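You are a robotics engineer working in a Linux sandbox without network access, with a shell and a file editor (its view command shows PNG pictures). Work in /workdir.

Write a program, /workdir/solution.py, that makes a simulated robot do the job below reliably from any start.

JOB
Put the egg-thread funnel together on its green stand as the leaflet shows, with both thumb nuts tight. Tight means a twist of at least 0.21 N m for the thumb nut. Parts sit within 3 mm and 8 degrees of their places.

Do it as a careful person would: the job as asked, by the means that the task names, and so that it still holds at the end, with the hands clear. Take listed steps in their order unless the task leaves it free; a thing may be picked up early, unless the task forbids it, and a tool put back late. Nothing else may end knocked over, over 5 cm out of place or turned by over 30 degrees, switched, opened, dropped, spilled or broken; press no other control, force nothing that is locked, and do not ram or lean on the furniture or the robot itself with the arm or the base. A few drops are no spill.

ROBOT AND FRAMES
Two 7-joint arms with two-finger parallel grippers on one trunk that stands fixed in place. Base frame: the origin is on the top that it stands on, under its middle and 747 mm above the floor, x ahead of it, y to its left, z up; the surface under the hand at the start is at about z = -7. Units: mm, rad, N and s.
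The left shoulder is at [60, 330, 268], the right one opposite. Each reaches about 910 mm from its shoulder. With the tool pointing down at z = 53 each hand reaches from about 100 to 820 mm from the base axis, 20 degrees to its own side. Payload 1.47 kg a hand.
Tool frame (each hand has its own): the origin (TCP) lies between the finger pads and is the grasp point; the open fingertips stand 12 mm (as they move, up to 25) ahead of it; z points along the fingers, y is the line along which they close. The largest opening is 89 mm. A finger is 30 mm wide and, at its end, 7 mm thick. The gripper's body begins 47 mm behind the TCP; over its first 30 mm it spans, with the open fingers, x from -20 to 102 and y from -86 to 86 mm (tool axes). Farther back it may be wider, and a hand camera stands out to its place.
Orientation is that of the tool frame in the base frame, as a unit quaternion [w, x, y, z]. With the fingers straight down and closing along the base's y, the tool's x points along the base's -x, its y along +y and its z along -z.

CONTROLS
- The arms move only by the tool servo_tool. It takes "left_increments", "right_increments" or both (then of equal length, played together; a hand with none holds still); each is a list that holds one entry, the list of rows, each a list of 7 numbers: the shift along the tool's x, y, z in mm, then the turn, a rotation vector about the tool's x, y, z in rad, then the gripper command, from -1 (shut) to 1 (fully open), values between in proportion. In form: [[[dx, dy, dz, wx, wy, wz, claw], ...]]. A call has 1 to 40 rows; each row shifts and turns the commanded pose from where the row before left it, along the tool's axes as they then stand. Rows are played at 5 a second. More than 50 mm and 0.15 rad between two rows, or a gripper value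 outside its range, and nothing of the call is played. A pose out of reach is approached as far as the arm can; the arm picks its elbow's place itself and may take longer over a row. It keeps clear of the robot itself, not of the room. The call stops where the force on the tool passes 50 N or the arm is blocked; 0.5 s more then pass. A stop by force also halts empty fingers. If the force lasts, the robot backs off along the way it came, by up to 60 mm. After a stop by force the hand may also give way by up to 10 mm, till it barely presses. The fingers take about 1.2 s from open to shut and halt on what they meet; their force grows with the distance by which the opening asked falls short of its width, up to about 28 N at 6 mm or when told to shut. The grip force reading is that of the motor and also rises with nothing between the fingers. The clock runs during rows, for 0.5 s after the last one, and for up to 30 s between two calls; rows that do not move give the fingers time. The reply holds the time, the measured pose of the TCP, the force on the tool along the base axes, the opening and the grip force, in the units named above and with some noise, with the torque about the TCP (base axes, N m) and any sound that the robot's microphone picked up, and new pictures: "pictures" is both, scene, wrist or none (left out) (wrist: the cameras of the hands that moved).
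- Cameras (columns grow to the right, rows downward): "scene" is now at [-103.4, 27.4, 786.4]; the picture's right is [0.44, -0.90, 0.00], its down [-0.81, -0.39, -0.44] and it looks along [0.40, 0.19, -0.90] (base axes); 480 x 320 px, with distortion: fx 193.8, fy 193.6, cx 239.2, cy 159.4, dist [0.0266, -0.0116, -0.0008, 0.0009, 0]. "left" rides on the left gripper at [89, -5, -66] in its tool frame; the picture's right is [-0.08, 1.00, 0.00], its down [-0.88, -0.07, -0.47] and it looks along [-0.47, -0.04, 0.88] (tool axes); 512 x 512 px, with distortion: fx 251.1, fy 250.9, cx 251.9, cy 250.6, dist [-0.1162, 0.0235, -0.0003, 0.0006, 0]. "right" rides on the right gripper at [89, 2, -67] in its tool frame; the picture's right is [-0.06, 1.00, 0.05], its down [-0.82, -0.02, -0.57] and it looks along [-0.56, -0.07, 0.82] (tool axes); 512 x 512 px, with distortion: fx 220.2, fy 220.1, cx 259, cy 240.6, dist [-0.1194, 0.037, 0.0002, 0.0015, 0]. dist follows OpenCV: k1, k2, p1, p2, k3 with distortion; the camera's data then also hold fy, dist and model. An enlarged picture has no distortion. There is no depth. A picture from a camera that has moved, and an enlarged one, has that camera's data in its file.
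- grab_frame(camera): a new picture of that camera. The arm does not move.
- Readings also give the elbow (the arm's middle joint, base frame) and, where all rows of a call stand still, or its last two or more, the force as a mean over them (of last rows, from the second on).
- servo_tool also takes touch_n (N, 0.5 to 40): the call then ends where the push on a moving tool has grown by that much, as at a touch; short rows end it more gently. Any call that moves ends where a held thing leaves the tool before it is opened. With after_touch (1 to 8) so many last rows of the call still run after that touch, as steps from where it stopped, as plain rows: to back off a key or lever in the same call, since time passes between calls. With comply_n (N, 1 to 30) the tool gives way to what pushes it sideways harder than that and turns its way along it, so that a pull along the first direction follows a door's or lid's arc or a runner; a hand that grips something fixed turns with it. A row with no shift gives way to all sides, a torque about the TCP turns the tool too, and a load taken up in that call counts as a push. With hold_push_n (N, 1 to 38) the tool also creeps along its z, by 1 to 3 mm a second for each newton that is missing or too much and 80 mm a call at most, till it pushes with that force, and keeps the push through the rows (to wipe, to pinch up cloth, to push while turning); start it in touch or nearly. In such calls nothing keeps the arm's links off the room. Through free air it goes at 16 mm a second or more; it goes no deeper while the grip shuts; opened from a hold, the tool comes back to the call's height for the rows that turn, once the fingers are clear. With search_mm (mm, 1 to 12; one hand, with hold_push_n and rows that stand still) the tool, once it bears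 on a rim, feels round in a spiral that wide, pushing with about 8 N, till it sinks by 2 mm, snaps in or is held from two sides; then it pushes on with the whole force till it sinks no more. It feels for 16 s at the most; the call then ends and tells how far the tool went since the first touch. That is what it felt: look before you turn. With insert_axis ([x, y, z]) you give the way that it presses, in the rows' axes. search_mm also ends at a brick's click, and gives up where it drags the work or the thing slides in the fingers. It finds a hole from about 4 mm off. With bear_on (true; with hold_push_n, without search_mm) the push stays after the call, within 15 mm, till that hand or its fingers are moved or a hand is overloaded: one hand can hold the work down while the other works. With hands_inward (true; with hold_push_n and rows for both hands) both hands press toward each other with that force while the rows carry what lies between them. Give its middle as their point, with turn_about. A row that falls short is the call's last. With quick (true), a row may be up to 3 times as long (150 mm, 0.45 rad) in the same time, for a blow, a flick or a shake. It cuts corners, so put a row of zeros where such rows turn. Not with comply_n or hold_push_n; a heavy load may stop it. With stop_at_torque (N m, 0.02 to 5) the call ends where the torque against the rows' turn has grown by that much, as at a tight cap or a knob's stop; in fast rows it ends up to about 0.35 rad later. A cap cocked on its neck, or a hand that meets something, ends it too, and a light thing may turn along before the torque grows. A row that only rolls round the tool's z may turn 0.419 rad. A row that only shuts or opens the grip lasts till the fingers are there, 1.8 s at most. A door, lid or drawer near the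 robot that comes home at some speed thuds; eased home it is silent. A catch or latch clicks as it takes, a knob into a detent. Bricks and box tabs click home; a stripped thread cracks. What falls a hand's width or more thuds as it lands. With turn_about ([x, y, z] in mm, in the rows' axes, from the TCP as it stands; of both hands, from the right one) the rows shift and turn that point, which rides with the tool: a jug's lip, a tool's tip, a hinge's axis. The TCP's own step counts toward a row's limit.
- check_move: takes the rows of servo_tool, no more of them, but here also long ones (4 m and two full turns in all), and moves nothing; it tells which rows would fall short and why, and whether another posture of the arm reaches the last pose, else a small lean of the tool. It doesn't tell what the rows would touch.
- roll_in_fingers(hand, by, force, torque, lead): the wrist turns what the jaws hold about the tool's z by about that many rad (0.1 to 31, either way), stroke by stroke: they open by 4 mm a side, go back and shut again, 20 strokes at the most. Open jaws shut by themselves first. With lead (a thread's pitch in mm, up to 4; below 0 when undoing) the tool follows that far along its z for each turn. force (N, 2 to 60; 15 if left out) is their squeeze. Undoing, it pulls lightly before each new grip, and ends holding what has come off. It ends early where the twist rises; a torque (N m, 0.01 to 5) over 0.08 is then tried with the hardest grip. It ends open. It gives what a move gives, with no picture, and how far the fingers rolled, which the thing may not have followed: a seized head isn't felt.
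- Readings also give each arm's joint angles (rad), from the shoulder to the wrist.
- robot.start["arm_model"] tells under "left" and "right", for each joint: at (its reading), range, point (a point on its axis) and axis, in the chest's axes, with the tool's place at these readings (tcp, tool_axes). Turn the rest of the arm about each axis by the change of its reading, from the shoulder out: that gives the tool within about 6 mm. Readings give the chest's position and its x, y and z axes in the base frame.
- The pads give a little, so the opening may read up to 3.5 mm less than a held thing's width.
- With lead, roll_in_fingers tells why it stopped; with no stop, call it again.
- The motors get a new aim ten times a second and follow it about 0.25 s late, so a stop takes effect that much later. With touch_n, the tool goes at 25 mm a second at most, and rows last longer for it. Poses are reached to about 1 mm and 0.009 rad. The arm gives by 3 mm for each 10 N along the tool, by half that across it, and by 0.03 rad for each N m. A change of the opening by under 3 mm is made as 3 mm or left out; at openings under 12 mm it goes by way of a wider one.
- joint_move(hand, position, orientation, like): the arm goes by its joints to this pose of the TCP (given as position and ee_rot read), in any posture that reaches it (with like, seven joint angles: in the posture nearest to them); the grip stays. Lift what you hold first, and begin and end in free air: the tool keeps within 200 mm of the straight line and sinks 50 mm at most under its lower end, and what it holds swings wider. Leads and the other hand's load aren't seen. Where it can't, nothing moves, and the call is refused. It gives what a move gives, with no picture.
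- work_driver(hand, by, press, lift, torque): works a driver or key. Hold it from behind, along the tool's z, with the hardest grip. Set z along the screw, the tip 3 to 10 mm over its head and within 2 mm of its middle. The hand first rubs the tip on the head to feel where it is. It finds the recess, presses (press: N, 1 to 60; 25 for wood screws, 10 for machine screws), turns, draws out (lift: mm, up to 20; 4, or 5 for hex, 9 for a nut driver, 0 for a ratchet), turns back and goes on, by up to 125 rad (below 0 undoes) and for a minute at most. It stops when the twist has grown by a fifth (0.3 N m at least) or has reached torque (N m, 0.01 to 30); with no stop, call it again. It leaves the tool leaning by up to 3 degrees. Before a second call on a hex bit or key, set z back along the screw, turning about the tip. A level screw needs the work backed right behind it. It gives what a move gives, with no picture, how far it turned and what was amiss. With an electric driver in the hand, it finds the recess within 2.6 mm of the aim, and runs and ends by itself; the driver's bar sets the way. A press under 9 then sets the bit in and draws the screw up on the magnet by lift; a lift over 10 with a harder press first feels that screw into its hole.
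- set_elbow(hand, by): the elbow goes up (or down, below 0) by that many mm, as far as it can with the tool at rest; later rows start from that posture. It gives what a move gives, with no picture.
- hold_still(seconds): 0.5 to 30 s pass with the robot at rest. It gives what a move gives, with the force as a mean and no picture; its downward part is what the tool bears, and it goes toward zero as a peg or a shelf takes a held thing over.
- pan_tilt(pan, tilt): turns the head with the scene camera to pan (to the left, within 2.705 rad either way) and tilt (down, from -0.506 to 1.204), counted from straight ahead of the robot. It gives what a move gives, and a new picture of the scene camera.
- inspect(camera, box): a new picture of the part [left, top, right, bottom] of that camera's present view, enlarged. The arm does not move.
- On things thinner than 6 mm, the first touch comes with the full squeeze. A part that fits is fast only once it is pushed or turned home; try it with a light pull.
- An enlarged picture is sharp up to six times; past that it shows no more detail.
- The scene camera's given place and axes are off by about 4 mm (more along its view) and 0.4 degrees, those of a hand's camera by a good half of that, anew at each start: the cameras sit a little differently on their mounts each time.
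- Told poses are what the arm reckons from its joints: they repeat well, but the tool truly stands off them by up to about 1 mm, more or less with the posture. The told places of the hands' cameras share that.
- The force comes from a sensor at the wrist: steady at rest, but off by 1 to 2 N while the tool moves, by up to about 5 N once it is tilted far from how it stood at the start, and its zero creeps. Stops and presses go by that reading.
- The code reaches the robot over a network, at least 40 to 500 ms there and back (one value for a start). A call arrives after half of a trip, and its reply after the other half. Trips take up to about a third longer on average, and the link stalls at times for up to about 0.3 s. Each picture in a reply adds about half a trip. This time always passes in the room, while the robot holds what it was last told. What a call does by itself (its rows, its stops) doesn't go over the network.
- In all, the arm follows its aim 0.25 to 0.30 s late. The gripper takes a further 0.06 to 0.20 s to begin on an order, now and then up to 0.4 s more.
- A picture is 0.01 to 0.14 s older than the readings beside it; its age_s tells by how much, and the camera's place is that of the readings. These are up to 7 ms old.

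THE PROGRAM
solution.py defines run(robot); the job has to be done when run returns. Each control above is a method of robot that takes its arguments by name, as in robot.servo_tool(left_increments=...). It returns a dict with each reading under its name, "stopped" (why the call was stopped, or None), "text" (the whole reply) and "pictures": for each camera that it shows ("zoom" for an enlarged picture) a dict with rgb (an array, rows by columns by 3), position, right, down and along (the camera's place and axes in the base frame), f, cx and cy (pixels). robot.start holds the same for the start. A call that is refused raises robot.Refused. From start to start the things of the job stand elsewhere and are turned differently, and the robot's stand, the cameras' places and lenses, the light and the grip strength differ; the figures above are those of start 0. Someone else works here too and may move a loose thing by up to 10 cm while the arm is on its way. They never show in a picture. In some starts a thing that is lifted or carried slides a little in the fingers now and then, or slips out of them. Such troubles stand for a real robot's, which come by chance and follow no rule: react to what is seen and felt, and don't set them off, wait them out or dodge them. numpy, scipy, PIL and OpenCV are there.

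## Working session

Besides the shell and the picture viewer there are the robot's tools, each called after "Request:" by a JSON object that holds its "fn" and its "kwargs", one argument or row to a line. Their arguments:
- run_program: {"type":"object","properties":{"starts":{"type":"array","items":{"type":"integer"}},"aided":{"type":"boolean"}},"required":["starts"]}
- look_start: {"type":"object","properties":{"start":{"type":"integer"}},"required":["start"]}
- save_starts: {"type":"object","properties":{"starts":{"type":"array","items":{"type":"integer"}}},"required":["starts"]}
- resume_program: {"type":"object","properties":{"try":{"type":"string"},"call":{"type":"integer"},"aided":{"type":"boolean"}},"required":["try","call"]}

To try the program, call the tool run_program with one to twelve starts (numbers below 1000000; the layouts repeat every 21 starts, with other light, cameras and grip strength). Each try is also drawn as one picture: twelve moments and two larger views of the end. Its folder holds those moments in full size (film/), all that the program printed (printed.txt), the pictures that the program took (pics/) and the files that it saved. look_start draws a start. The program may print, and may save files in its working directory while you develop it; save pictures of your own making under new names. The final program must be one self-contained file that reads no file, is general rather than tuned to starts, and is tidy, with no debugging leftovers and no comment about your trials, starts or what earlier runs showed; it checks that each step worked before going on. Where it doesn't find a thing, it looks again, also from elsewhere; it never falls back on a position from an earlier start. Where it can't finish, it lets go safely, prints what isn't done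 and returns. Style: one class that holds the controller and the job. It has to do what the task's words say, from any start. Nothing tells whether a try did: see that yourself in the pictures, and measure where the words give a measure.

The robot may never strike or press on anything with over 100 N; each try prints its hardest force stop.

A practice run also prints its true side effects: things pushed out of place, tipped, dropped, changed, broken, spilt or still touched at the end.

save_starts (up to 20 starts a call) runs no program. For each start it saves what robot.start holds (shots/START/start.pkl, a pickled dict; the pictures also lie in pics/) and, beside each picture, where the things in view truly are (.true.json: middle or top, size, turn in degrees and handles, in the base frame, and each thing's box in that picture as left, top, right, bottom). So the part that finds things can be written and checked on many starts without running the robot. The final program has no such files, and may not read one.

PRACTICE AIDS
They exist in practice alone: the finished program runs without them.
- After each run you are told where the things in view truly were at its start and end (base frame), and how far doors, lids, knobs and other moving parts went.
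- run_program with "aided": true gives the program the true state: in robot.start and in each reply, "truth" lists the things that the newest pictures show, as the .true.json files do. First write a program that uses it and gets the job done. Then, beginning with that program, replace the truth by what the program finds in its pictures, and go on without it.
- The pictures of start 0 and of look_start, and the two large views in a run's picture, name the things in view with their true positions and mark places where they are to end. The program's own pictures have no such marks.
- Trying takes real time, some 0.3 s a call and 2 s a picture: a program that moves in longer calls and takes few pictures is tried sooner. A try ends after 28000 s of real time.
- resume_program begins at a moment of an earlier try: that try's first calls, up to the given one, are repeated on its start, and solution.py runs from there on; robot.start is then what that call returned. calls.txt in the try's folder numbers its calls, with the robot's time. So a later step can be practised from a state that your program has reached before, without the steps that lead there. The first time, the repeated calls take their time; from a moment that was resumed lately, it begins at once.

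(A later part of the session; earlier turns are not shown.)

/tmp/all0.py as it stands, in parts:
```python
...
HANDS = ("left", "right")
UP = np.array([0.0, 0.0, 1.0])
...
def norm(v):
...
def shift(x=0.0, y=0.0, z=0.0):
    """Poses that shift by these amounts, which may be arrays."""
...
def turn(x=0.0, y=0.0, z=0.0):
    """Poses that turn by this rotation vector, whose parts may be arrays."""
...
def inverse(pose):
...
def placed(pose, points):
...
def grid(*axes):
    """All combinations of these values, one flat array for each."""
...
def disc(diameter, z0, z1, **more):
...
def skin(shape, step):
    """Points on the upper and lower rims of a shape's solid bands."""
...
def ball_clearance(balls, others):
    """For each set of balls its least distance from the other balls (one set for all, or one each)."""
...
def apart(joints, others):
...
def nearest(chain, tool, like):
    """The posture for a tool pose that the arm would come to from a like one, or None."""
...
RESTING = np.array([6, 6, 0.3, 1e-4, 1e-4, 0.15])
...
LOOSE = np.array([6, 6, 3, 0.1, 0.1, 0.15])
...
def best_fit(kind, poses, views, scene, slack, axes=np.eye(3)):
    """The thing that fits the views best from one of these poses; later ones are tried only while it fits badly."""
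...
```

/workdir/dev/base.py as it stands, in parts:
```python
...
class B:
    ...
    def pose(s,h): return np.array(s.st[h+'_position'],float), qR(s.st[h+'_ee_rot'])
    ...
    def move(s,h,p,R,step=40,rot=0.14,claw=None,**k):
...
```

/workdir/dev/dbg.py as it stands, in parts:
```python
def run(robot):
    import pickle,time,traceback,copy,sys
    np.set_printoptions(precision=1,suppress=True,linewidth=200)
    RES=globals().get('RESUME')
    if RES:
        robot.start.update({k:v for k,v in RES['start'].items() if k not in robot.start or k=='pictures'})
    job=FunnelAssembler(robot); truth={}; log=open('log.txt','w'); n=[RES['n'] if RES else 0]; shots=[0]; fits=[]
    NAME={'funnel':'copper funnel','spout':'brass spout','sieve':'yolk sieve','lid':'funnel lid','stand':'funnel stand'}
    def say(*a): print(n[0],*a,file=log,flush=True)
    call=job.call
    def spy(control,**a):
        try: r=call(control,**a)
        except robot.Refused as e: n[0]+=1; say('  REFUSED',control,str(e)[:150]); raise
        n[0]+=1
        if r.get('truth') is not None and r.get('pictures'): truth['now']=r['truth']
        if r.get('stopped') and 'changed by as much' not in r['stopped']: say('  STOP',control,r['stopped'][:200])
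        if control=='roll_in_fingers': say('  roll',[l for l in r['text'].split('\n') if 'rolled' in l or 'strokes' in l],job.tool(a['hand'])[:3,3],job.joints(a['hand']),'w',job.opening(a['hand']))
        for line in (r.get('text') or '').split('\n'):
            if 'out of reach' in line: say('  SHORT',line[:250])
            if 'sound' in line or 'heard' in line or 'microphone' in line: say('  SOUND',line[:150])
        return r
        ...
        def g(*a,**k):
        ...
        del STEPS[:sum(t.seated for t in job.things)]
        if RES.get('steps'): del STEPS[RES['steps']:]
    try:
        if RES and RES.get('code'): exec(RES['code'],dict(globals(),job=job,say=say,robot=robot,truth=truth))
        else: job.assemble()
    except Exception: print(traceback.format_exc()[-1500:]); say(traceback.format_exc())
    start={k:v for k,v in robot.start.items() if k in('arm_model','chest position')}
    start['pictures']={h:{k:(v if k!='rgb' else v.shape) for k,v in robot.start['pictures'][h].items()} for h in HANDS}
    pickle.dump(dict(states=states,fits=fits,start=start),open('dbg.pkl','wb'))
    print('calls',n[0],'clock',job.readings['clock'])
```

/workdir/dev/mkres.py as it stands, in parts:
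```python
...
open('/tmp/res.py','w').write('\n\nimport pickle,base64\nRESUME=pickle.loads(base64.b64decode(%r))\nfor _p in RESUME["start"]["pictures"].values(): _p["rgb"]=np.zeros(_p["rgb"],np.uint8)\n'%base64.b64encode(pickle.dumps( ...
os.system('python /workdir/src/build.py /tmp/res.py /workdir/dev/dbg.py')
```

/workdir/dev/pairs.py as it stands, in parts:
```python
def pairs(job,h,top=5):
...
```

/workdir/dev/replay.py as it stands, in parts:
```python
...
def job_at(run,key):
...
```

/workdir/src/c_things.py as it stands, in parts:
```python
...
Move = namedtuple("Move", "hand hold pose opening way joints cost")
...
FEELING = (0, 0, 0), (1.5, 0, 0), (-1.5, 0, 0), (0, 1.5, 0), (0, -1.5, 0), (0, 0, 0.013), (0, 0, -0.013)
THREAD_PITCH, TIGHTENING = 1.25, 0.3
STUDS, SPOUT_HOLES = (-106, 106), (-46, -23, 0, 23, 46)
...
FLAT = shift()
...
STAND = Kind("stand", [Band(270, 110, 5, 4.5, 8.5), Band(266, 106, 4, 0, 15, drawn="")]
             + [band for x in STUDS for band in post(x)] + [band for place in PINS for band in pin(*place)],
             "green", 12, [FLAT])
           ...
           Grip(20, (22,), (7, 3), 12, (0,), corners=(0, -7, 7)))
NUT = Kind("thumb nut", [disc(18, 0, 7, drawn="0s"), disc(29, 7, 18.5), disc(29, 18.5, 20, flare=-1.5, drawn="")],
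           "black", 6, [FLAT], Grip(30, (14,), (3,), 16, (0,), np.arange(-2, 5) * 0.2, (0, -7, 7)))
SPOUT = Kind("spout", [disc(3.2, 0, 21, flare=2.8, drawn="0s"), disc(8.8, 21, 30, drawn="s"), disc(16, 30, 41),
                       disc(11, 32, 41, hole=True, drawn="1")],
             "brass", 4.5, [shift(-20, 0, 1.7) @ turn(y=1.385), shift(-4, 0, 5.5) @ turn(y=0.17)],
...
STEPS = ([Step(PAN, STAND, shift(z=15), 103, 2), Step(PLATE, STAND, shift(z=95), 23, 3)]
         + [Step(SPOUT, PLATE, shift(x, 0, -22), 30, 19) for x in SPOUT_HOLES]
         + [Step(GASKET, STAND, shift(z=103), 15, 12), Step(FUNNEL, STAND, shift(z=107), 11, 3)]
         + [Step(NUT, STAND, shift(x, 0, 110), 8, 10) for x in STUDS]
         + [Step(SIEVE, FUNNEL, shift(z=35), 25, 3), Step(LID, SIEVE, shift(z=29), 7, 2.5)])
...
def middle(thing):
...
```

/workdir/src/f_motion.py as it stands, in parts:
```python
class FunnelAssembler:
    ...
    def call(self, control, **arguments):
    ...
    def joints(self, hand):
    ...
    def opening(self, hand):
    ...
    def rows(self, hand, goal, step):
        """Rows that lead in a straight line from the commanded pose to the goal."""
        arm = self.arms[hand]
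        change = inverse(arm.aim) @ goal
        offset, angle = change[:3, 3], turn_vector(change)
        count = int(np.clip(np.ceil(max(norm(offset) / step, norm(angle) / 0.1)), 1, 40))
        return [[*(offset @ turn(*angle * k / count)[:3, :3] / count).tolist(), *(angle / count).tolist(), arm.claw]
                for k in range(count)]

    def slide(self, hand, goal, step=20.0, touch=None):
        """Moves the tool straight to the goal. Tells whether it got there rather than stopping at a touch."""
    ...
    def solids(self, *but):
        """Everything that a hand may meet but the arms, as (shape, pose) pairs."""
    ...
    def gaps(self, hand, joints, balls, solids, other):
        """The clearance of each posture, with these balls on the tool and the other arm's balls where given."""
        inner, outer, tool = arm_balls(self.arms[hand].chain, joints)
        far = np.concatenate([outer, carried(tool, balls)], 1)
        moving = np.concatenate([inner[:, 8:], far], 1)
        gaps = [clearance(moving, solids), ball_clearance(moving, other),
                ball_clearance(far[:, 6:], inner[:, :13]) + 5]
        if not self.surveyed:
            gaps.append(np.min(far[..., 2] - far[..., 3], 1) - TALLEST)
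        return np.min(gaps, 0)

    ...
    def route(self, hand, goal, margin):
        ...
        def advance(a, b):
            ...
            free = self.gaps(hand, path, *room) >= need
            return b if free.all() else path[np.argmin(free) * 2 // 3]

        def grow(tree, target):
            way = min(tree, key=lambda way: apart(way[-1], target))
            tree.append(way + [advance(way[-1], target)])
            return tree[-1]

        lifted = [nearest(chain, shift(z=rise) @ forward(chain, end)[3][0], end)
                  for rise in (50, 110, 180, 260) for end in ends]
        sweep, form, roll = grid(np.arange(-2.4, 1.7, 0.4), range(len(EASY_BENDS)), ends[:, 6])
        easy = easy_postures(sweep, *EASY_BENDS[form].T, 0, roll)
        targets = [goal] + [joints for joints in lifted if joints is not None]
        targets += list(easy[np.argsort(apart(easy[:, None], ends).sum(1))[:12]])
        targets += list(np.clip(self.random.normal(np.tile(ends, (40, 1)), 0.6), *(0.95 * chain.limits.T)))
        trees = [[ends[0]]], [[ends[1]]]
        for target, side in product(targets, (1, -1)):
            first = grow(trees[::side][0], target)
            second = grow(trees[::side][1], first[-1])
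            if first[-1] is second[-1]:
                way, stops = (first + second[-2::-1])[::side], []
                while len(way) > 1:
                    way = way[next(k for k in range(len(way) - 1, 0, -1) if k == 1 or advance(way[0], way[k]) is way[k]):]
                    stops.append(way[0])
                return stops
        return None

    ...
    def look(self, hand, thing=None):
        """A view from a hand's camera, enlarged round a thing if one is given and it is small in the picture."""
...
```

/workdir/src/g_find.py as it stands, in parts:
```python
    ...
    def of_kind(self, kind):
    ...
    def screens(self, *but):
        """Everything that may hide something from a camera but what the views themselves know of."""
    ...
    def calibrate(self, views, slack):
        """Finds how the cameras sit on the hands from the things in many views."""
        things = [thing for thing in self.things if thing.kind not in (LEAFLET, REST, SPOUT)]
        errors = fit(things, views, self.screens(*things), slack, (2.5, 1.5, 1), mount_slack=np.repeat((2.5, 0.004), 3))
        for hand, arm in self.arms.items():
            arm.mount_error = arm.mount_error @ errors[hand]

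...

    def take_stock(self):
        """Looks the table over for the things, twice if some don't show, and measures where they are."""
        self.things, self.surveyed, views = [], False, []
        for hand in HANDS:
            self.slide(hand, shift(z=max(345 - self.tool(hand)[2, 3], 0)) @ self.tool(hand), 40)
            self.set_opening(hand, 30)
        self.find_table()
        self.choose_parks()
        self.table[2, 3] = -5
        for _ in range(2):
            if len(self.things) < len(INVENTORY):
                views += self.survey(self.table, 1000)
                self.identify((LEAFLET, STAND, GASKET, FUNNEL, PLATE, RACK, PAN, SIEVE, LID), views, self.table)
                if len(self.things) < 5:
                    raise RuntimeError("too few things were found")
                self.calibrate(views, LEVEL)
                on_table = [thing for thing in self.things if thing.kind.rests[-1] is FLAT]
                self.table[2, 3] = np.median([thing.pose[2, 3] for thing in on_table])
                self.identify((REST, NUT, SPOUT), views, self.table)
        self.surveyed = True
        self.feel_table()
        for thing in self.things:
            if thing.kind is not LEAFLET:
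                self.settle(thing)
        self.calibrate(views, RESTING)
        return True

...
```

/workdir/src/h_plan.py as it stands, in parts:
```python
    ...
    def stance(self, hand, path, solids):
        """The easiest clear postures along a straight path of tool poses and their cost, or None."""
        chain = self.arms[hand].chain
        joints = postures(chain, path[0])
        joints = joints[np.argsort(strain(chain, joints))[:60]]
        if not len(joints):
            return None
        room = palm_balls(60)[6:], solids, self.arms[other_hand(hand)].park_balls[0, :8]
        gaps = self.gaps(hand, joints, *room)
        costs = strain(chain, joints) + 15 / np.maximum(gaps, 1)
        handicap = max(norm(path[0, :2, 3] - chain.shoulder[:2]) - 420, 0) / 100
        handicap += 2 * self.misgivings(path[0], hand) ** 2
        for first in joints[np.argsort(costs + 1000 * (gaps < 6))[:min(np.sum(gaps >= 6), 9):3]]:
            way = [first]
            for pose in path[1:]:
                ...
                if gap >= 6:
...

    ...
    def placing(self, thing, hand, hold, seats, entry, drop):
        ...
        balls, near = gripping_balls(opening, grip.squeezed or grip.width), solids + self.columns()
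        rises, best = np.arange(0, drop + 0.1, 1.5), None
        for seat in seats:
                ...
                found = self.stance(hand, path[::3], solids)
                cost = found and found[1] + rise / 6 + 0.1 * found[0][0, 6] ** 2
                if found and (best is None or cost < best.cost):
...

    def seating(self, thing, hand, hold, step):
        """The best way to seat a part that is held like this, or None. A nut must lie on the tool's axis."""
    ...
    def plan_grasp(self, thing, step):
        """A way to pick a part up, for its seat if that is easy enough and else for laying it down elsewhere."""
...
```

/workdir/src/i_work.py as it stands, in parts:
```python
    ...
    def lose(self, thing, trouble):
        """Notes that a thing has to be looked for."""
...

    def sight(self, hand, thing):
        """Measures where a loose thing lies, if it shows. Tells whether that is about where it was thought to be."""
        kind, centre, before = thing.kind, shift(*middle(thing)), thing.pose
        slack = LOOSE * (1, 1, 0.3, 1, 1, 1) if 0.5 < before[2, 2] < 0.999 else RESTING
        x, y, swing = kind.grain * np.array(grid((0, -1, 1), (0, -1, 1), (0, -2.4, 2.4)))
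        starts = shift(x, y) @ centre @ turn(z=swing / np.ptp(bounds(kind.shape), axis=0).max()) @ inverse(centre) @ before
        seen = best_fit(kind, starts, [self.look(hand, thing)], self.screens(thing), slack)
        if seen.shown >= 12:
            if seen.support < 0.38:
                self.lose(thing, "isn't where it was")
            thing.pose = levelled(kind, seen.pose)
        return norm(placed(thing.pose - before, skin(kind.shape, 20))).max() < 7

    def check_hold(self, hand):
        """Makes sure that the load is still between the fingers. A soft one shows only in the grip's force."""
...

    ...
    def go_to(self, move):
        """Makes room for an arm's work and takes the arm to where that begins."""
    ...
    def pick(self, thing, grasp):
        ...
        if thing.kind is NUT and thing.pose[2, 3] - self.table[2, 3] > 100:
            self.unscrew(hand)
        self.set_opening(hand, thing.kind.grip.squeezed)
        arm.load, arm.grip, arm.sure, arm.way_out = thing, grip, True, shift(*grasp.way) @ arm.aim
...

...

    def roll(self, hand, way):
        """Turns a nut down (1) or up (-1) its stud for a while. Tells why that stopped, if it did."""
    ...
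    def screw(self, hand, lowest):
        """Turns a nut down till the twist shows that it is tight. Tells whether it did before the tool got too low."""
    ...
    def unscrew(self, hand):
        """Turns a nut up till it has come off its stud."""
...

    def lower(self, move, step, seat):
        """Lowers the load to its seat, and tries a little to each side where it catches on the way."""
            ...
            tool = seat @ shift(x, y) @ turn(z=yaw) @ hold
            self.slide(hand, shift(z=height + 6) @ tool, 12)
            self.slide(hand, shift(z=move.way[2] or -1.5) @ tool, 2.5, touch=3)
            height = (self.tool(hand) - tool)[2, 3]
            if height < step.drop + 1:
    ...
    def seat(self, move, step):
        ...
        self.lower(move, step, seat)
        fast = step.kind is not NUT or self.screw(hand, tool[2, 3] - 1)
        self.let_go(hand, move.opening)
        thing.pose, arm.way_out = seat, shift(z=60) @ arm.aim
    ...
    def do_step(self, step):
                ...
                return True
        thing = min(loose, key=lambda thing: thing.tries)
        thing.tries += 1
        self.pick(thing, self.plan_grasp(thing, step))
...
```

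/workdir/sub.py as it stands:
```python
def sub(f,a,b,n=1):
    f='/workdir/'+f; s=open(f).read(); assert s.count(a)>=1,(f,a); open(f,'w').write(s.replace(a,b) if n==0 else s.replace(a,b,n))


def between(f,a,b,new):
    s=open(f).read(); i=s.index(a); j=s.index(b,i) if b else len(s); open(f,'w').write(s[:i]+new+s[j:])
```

```bash
cd /workdir && export OMP_NUM_THREADS=1 OPENBLAS_NUM_THREADS=1 && cat > /tmp/e.py <<'E'
import sys,re; sys.path.insert(0,'/workdir')
from sub import sub,between
sub('src/f_motion.py','''                ball_clearance(far[:, 6:], inner[:, :13]) + 5]''','''                ball_clearance(far[:, 10:], inner[:, :13]) + 5, ball_clearance(outer[:, 3:], inner[:, :13]) - 8]''')
sub('src/f_motion.py','''        lifted = [nearest(''','''        def shortened(way):
            dense = way[:1] + [joints for a, b in zip(way, way[1:]) for joints in np.linspace(a, b, 4)[1:]]
            kept = [0]
            while kept[-1] < len(dense) - 1:
                kept.append(next(k for k in range(len(dense) - 1, 0, -1)
                                 if k == kept[-1] + 1 or advance(dense[kept[-1]], dense[k]) is dense[k]))
            return [dense[k] for k in kept]

        lifted = [nearest(''')
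between('src/f_motion.py','''                way, stops = (first''','''        return None

    def hop''','''                way = (first + second[-2::-1])[::side]
                return shortened(shortened(way[::-1])[::-1])[1:]
''')
sub('src/f_motion.py','''        targets += list(easy[np.argsort(apart(easy[:, None], ends).sum(1))[:12]])
''','''        distances = apart(easy[:, None], ends)
        targets += list(easy[np.argsort(distances @ [[1, 1, 3], [1, 3, 1]], 0)[:6].ravel()])
''')
sub('src/c_things.py','''[disc(18, 0, 7, drawn="0s"), disc(29, 7, 18.5), disc(29, 18.5, 20, flare=-1.5, drawn="")],
           "black"''','''[disc(18, 0, 7, drawn="0s"), disc(29.7, 7, 18.5), disc(29.7, 18.5, 20, flare=-2, drawn="")],
           "black"''')
sub('src/c_things.py','disc(16, 30, 41)','disc(15.85, 30, 41)')
sub('src/c_things.py','disc(11, 32, 41','disc(10.8, 32, 41')
sub('src/c_things.py','shift(z=103), 15, 12)','shift(z=103), 15, 17)')
sub('src/c_things.py','THREAD_PITCH, TIGHTENING = 1.25, 0.3','THREAD_PITCH, STROKE, TIGHTENING = 1.25, 2.6, 0.3')
sub('src/h_plan.py','0.1 * found[0][0, 6] ** 2','rolling * (found[0][0, 6] - best_roll) ** 2')
sub('src/h_plan.py','''        rises, best = np''','''        best_roll, rolling = (-STROKE / 2 * self.arms[hand].chain.side, 1) if thing.kind is NUT else (0, 0.1)
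        rises, best = np''')
between('src/i_work.py','    def sight(','    def check_hold(','''    def sight(self, hand, thing):
        """Measures where a loose thing lies, if it shows. Tells whether that is about where it was thought to be."""
        kind, centre, before = thing.kind, shift(*middle(thing)), thing.pose
        slack = LOOSE * (1, 1, 0.3, 1, 1, 1) if 0.5 < before[2, 2] < 0.999 else RESTING
        x, y, yaw = grid((0, -1, 1), (0, -1, 1), (0, -0.25, 0.25) if before[2, 2] < 0.5 else 0)
        starts = shift(x * kind.grain, y * kind.grain) @ centre @ turn(z=yaw) @ inverse(centre) @ before
        seen = best_fit(kind, starts, [self.look(hand, thing)], self.screens(thing), slack)
        if seen.shown >= 12:
            if seen.support < 0.38:
                self.lose(thing, "isn't where it was")
            thing.pose = seen.pose
        return norm(placed(thing.pose - before, skin(kind.shape, 20))).max() < 7

''')
between('src/i_work.py','    def roll(','    def lower(','''    def screw(self, hand, way, thread):
        """Turns a nut down (1) or up (-1) a length of thread, stroke by stroke. Tells why that stopped, if it did."""
        arm, options = self.arms[hand], {"torque": TIGHTENING} if way > 0 else {}
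        start = arm.aim
        for turns in np.arange(1, 26) * STROKE / (2 * np.pi):
            reply = self.call("roll_in_fingers", hand=hand, by=STROKE * way, lead=THREAD_PITCH * way, **options)
            arm.aim, arm.claw = self.tool(hand), self.opening(hand) / 44.4 - 1
            if reply["stopped"]:
                return reply["stopped"]
            self.slide(hand, shift(z=-way * min(turns * THREAD_PITCH, thread)) @ start)
        return ""

''')
sub('src/i_work.py','            self.unscrew(hand)\n','            self.screw(hand, -1, 8)\n')
sub('src/i_work.py','''        fast = step.kind is not NUT or self.screw(hand, tool[2, 3] - 1)
''','''        fast = True
        if step.kind is NUT:
            self.check_hold(hand)
            fast = "torque asked for" in self.screw(hand, 1, step.entry)
''')
sub('src/i_work.py','''            self.slide(hand, shift(z=height + 6) @ tool, 12)
            self.slide(hand, shift(z=move.way[2] or -1.5) @ tool, 2.5, touch=3)
''','''            if self.slide(hand, shift(z=height + 6) @ tool, 5, touch=6):
                self.slide(hand, shift(z=move.way[2] or -1.5) @ tool, 2.5, touch=3)
''')
sub('src/i_work.py','''        thing = min(loose, key=lambda thing: thing.tries)
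''','''        seat = self.of_kind(step.host)[0].pose @ step.seat
        thing = min(loose, key=lambda thing: (norm((thing.pose - seat)[:3, 3]) > 40, thing.tries))
''')
sub('src/f_motion.py','norm(angle) / 0.1)','norm(angle) / 0.14)')
sub('src/g_find.py','''    def take_stock(self):''','''    def close_ups(self, thing):
        """Views of a thing from close above, by each hand in three turns."""
        views = []
        for hand, yaw in product(HANDS, (-2.1, 0, 2.1)):
            tool = shift(*thing.pose[:3, 3] + 185 * UP) @ turn(z=yaw) @ turn(y=np.pi)
            found = self.stance(hand, np.array([tool, tool]), self.solids())
            with suppress(RuntimeError):
                if found:
                    self.go_to(Move(hand, tool, FLAT, None, None, *found))
                    views.append(self.look(hand))
        return views

    def take_stock(self):''')
sub('src/g_find.py','''        self.calibrate(views, RESTING)
''','''        self.calibrate(views + [view for stand in self.of_kind(STAND) for view in self.close_ups(stand)], RESTING)
''')
sub('src/g_find.py','(2.5, 1.5, 1), mount_slack','(2.5, 1.5, 0.8), mount_slack')
sub('dev/dbg.py',"if control=='roll_in_fingers': say('  roll',","if control=='joint_move': hops.append((n[0],a['hand'],before,a['like'],job.joints(a['hand'])))\n        if control=='roll_in_fingers': say('  roll',")
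sub('dev/dbg.py',"        try: r=call(control,**a)","        before=job.joints(a['hand']) if 'hand' in a else None\n        try: r=call(control,**a)")
sub('dev/dbg.py',"    call=job.call\n","    call=job.call; hops=[]\n")
sub('dev/dbg.py',"dict(states=states,","dict(hops=hops,states=states,")
sub('dev/dbg.py',"'w',job.opening(a['hand']))","'w',job.opening(a['hand']),r[a['hand']+'_wrist_torque'])")
E
python /tmp/e.py; cat > /tmp/a.py <<'E'
exec(open('/workdir/dev/replay.py').read()); exec(open('/workdir/dev/pairs.py').read())
for key,p in (((253,'pick'),[237,-200,0]),((188,'pick'),[237,-200,0]),((379,'pick'),[486,16,0])):
    job=job_at('027_start19',key); t=min(job.things,key=lambda t:norm(middle(t)-p)); st=STEPS[sum(t.seated for t in job.things)]; g=job.plan_grasp(t,st)
    mj=job.move_joints
    def spy(h,pose,q): mj(h,pose,q); print('  ',h,pose[:3,3].round(),q,pairs(job,h,1))
    job.move_joints=spy; t0=time.time(); job.go_to(g); print(time.time()-t0); m=job.seating(t,g.hand,g.hold,st); print(m and m.joints[0])
print([a.chain.side for a in job.arms.values()])
job.look=lambda h:h; t0=time.time(); print(job.close_ups(job.of_kind(STAND)[0]),time.time()-t0)
E
python /tmp/a.py
```

```text
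   right [275. 223. 202.] [1.2  0.75 0.   1.01 0.   1.66 0.02] [(('el+', 'mast'), 62)]
   right [ 602. -163.  267.] [0.3  0.53 0.   1.17 0.   1.65 0.01] [(('sh2', 'mast'), 183)]
   right [ 498. -630.  323.] [-0.6   0.32  0.    1.33  0.    1.63  0.01] [(('el', 'own col'), 198)]
   right [  94. -817.  369.] [-1.5   0.11  0.    1.49  0.    1.61  0.  ] [(('el', 'own col'), 198)]
   right [-264. -627.  403.] [-2.4  -0.1   0.    1.65  0.    1.59  0.  ] [(('el', 'own col'), 198)]
   left [274. 626. 306.] [-1.55 -0.34  0.19  2.23  0.66  1.49  0.29] [(('up4', 'mast'), 194)]
   left [431. 504. 270.] [-0.88 -0.1   0.19  2.06  0.46  1.41  0.16] [(('el', 'own col'), 198)]
   left [522. 284. 224.] [-0.21  0.14  0.18  1.88  0.25  1.33  0.04] [(('sh2', 'mast'), 193)]
   left [470.   7. 168.] [ 0.47  0.38  0.18  1.7   0.04  1.25 -0.09] [(('up1', 'mast'), 182)]
   left [ 237. -219.  103.] [ 1.14  0.62  0.18  1.53 -0.16  1.17 -0.22] [(('el+', 'mast'), 77)]
1.7354645729064941
[-0.17  0.38  0.17  2.19  0.34  1.74 -2.88]
   left [319. 123. 157.] [-0.23  0.33  0.58  2.07  0.37  1.62 -1.84] [(('sh2', 'mast'), 194)]
   left [331. -21. 112.] [ 0.46  0.47  0.38  1.8   0.1   1.39 -1.03] [(('up1', 'mast'), 181)]
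   left [ 237. -219.  103.] [ 1.14  0.62  0.18  1.53 -0.16  1.17 -0.22] [(('fl97', 'other up1'), 57)]
0.2230067253112793
[-0.13  0.25 -0.02  2.39  0.6   1.63 -2.85]
   left [487.  16. 110.] [ 0.63  0.34  0.    1.96 -0.    0.84 -2.51] [(('el+', 'mast'), 174)]
0.0648038387298584
[ 0.83 -0.43  0.    2.73 -0.    0.84  1.23]
[np.float64(-1.0), np.float64(1.0)]
   left [420.  83. 177.] [ 0.6  -0.05  0.    2.25 -0.    0.94 -1.15] [(('sh2', 'mast'), 190)]
   left [341. 151. 201.] [ 0.57 -0.44  0.    2.54 -0.    1.04  0.21] [(('f80', 'own up2'), 169)]
   left [267. 207. 179.] [ 0.53 -0.81  0.    2.84 -0.    1.11  1.58] [(('kn', 'own col'), 111)]
   left [269. 206. 225.] [ 0.53 -0.84  0.    2.72 -0.    1.26  0.18] [(('f80', 'own up2'), 139)]
   left [269. 206. 202.] [ 0.53 -0.83  0.    2.78 -0.    1.19 -1.21] [(('kn', 'own sh1'), 117)]
   left [267. 207. 179.] [ 0.53 -0.81  0.    2.84 -0.    1.11 -2.61] [(('cam', 'own sh1'), 88)]
   left [268. 207. 201.] [ 0.53 -0.83  0.    2.79 -0.    1.19 -0.94] [(('kn', 'own sh1'), 123)]
   left [267. 207. 179.] [ 0.53 -0.81  0.    2.84 -0.    1.11 -0.51] [(('f80', 'own col'), 112)]
   left [304. 557. 302.] [-0.75 -0.5   0.    2.3  -0.    1.34 -0.27] [(('el+', 'mast'), 153)]
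   left [-126.  703.  398.] [-2.03 -0.18 -0.    1.75 -0.    1.58 -0.03] [(('el', 'own col'), 198)]
   left [-199.  686.  403.] [-2.2  -0.1   0.    1.65  0.    1.59  0.  ] [(('el', 'own col'), 198)]
   right [ 168. -801.  353.] [-1.29  0.02 -0.05  1.66 -0.01  1.46  0.05] [(('el', 'own col'), 198)]
   right [ 519. -578.  299.] [-0.46  0.15 -0.04  1.66 -0.    1.34  0.08] [(('el', 'own col'), 198)]
   right [ 578. -138.  241.] [ 0.37  0.27 -0.02  1.66 -0.    1.21  0.12] [(('up1', 'mast'), 183)]
   right [267. 207. 179.] [1.2  0.39 0.   1.67 0.   1.08 0.16] [(('el+', 'mast'), 101)]
   right [267. 208. 201.] [ 1.2   0.38  0.    1.62  0.    1.14 -0.54] [(('cam', 'other sh2'), 76)]
   right [267. 207. 179.] [ 1.2   0.39  0.    1.67  0.    1.08 -1.94] [(('cam', 'other sh1'), 96)]
   right [268. 209. 225.] [ 1.2   0.37  0.    1.57  0.    1.2  -0.54] [(('cam', 'other up1'), 75)]
   right [267. 209. 202.] [1.2  0.38 0.   1.62 0.   1.14 0.85] [(('el+', 'mast'), 103)]
   right [267. 207. 179.] [1.2  0.39 0.   1.67 0.   1.08 2.24] [(('el+', 'mast'), 101)]
['left', 'left', 'left', 'right', 'right', 'right'] 1.6925127506256104
```

```bash
cd /workdir && ls && wc -l src/*.py && ls runs | tail -8 && cat dev/t10.py && cat dev/dbg.py
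```

```text
dev
mont.py
pics
runs
shots
solution.py
src
src_ctx3
src_ctx4
src_ctx5
start0
sub.py
  169 src/a_geometry.py
  161 src/b_arm.py
    4 src/build.py
  123 src/c_things.py
  136 src/d_sight.py
  144 src/e_fit.py
  273 src/f_motion.py
  164 src/g_find.py
  148 src/h_plan.py
  285 src/i_work.py
    4 src/z_run.py
 1611 total
025_start0
025_start17
025_start19
025_start7
026_start9
027_start17
027_start19
027_start7
exec(open('/workdir/dev/fake.py').read())
K={k.name:k for k in INVENTORY}
def world(s):
    W=pickle.load(open(f'/workdir/dev/worlds/world{s}.pkl','rb')); job=FunnelAssembler(Fake(s)); job.table=W['table']; job.surveyed=True
    job.things=[make_thing(K[n],levelled(K[n],P)) for n,P in W['things']]
    for t in job.things:
        if t.kind.grip:
            r=min(t.kind.rests,key=lambda r:abs(r[2,3]+job.table[2,3]-t.pose[2,3])+50*abs(r[2,2]-t.pose[2,2])); t.pose[2,3]=r[2,3]+job.table[2,3]
        elif t.kind in (STAND,REST): t.pose[2,3]=job.table[2,3]
    job.choose_parks(); return job
def desc(T): return 'p%.0f'%np.degrees(np.arcsin(np.clip(T[2,0],-1,1)))
if __name__=='__main__':
  for s in map(int,sys.argv[1:]):
    job=world(s); out=[]; t0=time.time()
    for step in STEPS:
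        t=[t for t in job.of_kind(step.kind) if not t.seated][0]
        try:
            g=job.plan_grasp(t,step); tag=''
            if not job.seating(t,g.hand,g.hold,step):
                tag='REGRASP%s(%s %s %.1f)'%(middle(t)[:2].round(),g.hand[0],desc(t.pose@g.hold)+('' if t.kind is not SPOUT or abs(g.hold[2,1])<.1 else 'SKEW%.1f'%g.hold[2,1]),g.cost); m=job.laying_down(t,g.hand,g.hold,step); t.pose=levelled(t.kind,m.pose); g=job.plan_grasp(t,step)
            m=job.seating(t,g.hand,g.hold,step)
            out.append('%s%s:%s %s>%s%s c%.1f'%(tag,step.kind.name.split()[-1][:3],g.hand[0],desc(t.pose@g.hold)+('' if t.kind is not SPOUT or abs(g.hold[2,1])<.1 else 'SKEW%.1f'%g.hold[2,1]),desc(m.pose@g.hold),'^%.0f'%m.way[2] if m.way[2] else '',g.cost)); t.pose=m.pose
        except RuntimeError as e: out.append('FAIL %s %s'%(t.kind.name,middle(t).round())); t.pose=job.of_kind(step.host)[0].pose@step.seat
        t.seated=True
    print(s,' | '.join(out),'%.0f s'%(time.time()-t0),flush=True)


def run(robot):
    import pickle,time,traceback,copy,sys
    np.set_printoptions(precision=1,suppress=True,linewidth=200)
    RES=globals().get('RESUME')
    if RES:
        robot.start.update({k:v for k,v in RES['start'].items() if k not in robot.start or k=='pictures'})
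    job=FunnelAssembler(robot); truth={}; log=open('log.txt','w'); n=[RES['n'] if RES else 0]; shots=[0]; fits=[]
    NAME={'funnel':'copper funnel','spout':'brass spout','sieve':'yolk sieve','lid':'funnel lid','stand':'funnel stand'}
    def say(*a): print(n[0],*a,file=log,flush=True)
    call=job.call; hops=[]
    def spy(control,**a):
        before=job.joints(a['hand']) if 'hand' in a else None
        try: r=call(control,**a)
        except robot.Refused as e: n[0]+=1; say('  REFUSED',control,str(e)[:150]); raise
        n[0]+=1
        if r.get('truth') is not None and r.get('pictures'): truth['now']=r['truth']
        if r.get('stopped') and 'changed by as much' not in r['stopped']: say('  STOP',control,r['stopped'][:200])
        if control=='joint_move': hops.append((n[0],a['hand'],before,a['like'],job.joints(a['hand'])))
        if control=='roll_in_fingers': say('  roll',[l for l in r['text'].split('\n') if 'rolled' in l or 'strokes' in l],job.tool(a['hand'])[:3,3],job.joints(a['hand']),'w',job.opening(a['hand']),r[a['hand']+'_wrist_torque'])
        for line in (r.get('text') or '').split('\n'):
            if 'out of reach' in line: say('  SHORT',line[:250])
            if 'sound' in line or 'heard' in line or 'microphone' in line: say('  SOUND',line[:150])
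        return r
    job.call=spy
    def err(th):
        tr=[t for t in truth.get('now',[]) if t['name']==NAME.get(th.kind.name,th.kind.name)]
        if not tr: return ''
        t=min(tr,key=lambda t:norm(middle(th)-t['centre']))
        return 'err %s tilt %.1f/%s'%(middle(th)-t['centre'],np.degrees(np.arccos(min(th.pose[2,2],1))),t['tilt'])
    view=job.view
    def spy_view(camera,picture):
        v=view(camera,picture); v.file=shots[0]; shots[0]+=1; v.truth=truth.get('now'); return v
    job.view=spy_view
    def plain_shape(sh): return [tuple(b) for b in sh]
    def state():
        idx=lambda t:next(i for i,o in enumerate(job.things) if o is t)
        return dict(things=[(t.kind.name,t.pose.copy(),t.seated,t.tries) for t in job.things],lost=[(t.kind.name,t.pose.copy()) for t in job.lost],failures=list(job.failures),table=job.table.copy(),readings={k:v for k,v in job.readings.items() if k not in('pictures','truth','text')},
          arms={h:dict(aim=a.aim,claw=a.claw,grip=a.grip,sure=a.sure,load=idx(a.load) if a.load else None,mount=a.mount,mount_error=a.mount_error,way_out=a.way_out) for h,a in job.arms.items()},truth=truth.get('now'))
    states={}
    plain=globals()['fit']; plain_best=globals()['best_fit']
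    def note(who,before,th,views,scene,slack,rest,spreads=None):
        fits.append(dict(n=n[0],who=who,name=th.kind.name,shape=plain_shape(th.kind.shape),before=before,after=th.pose.copy(),support=th.support,scene=[(plain_shape(sh),P) for sh,P in scene],slack=slack,spreads=spreads,rest=rest,
            views=[dict({k:x for k,x in vars(v).items() if k not in('tone','hue','free','loads')},loads=[(plain_shape(sh),P) for sh,P in v.loads]) for v in views]))
        if who!='candidates': say('  fit',who,th.kind.name,'sup %.2f'%th.support,'moved',middle(th)-middle(make_thing(th.kind,before)),np.degrees(turn_vector(th.pose@inverse(before))),err(th))
    def spy_fit(things,views,scene,slack,spreads,*a,**k):
        before=things[0].pose.copy(); r=plain(things,views,scene,slack,spreads,*a,**k); who=sys._getframe(1).f_code.co_name
        if job.surveyed and len(things)==1 and who!='best_fit': note(who,before,things[0],views,scene,slack,a,spreads)
        return r
    def spy_best(kind,poses,views,scene,slack,*a):
        th=plain_best(kind,poses,views,scene,slack,*a); note(sys._getframe(1).f_code.co_name,poses[0],th,views,scene,slack,a); return th
    globals()['fit']=spy_fit; globals()['best_fit']=spy_best
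    def wrap(name,info):
        f=getattr(job,name)
        def g(*a,**k):
            say(name,info(*a),'t %.0f'%job.readings['clock']); states[(n[0],name)]=state()
            try: return f(*a,**k)
            except RuntimeError as e:
                if name in('do_step','take_stock','leave'): say('  ERROR',e); states[(n[0],'error')]=state()
                raise
        setattr(job,name,g)
    pit=lambda T:'p%.0f'%np.degrees(np.arcsin(np.clip(T[2,0],-1,1)))
    wrap('pick',lambda t,g:'%s %s %s %s c%.1f w%.0f'%(t.kind.name,middle(t),g.hand,pit(t.pose@g.hold),g.cost,g.opening))
    wrap('seat',lambda m,s:'%s %s ^%.0f'%(s.kind.name,pit(m.pose@m.hold),m.way[2]))
    wrap('lay_down',lambda h,s=None:h)
    wrap('feel_table',lambda:job.table[2,3])
    wrap('take_stock',lambda:'')
    wrap('leave',lambda h:h)
    wrap('find_again',lambda k,p=None:k.name)
    wrap('find_assembly',lambda:'')
    ch=job.check_hold
    def spy_hold(h):
        if job.arms[h].load.kind is GASKET: say('  hold w %.1f f %.1f'%(job.opening(h),job.readings[h+'_finger_force']))
        ch(h)
    job.check_hold=spy_hold
    ad=job.adopt
    def spy_adopt(c,k):
        r=ad(c,k)
        if job.surveyed: say('  adopt',[('%.2f'%a,middle(t).round().tolist(),any(t is x for x in r)) for a,t in sorted(c,key=lambda p:-p[0])[:4]],[err(t) for t in r])
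        return r
    job.adopt=spy_adopt
    fa=job.find_again; misses=[0]
    def spy_find(*a):
        try: fa(*a)
        except RuntimeError:
            misses[0]+=1
            if misses[0]>=2: raise KeyError('dev stop: not found twice')
            raise
    job.find_again=spy_find
    sl=job.slide
    def spy_slide(h,goal,step=20.0,touch=None):
        r=sl(h,goal,step,touch)
        if touch==3: say('  lower left %.1f'%(job.tool(h)-goal)[2,3],r,job.readings[h+'_ft_force'],job.readings[h+'_wrist_torque'])
        return r
    job.slide=spy_slide
    wrap('calibrate',lambda *a:'%.1f %d things'%(job.table[2,3],len(job.things)))
    wrap('do_step',lambda s:s.kind.name)
    wrap('let_go',lambda h,o:'w %.1f f %.1f z %.1f'%(job.opening(h),job.readings[h+'_finger_force'],(job.tool(h)@job.arms[h].grip)[2,3]-job.table[2,3]))
    if RES:
        K={k.name:k for k in INVENTORY}; S=RES['state']; job.table=S['table']; job.surveyed=True; job.choose_parks(); job.failures=S['failures']
        for name,P,seated,tries in S['things']:
            t=make_thing(K[name],P); t.seated=seated; t.tries=tries; job.things.append(t)
        job.lost=[make_thing(K[name],P) for name,P in S['lost']]
        for h,a in S['arms'].items():
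            vars(job.arms[h]).update(a); job.arms[h].load=None if a['load'] is None else job.things[a['load']]
        job.take_stock=lambda:True
        del STEPS[:sum(t.seated for t in job.things)]
        if RES.get('steps'): del STEPS[RES['steps']:]
    try:
        if RES and RES.get('code'): exec(RES['code'],dict(globals(),job=job,say=say,robot=robot,truth=truth))
        else: job.assemble()
    except Exception: print(traceback.format_exc()[-1500:]); say(traceback.format_exc())
    start={k:v for k,v in robot.start.items() if k in('arm_model','chest position')}
    start['pictures']={h:{k:(v if k!='rgb' else v.shape) for k,v in robot.start['pictures'][h].items()} for h in HANDS}
    pickle.dump(dict(hops=hops,states=states,fits=fits,start=start),open('dbg.pkl','wb'))
    print('calls',n[0],'clock',job.readings['clock'])
```

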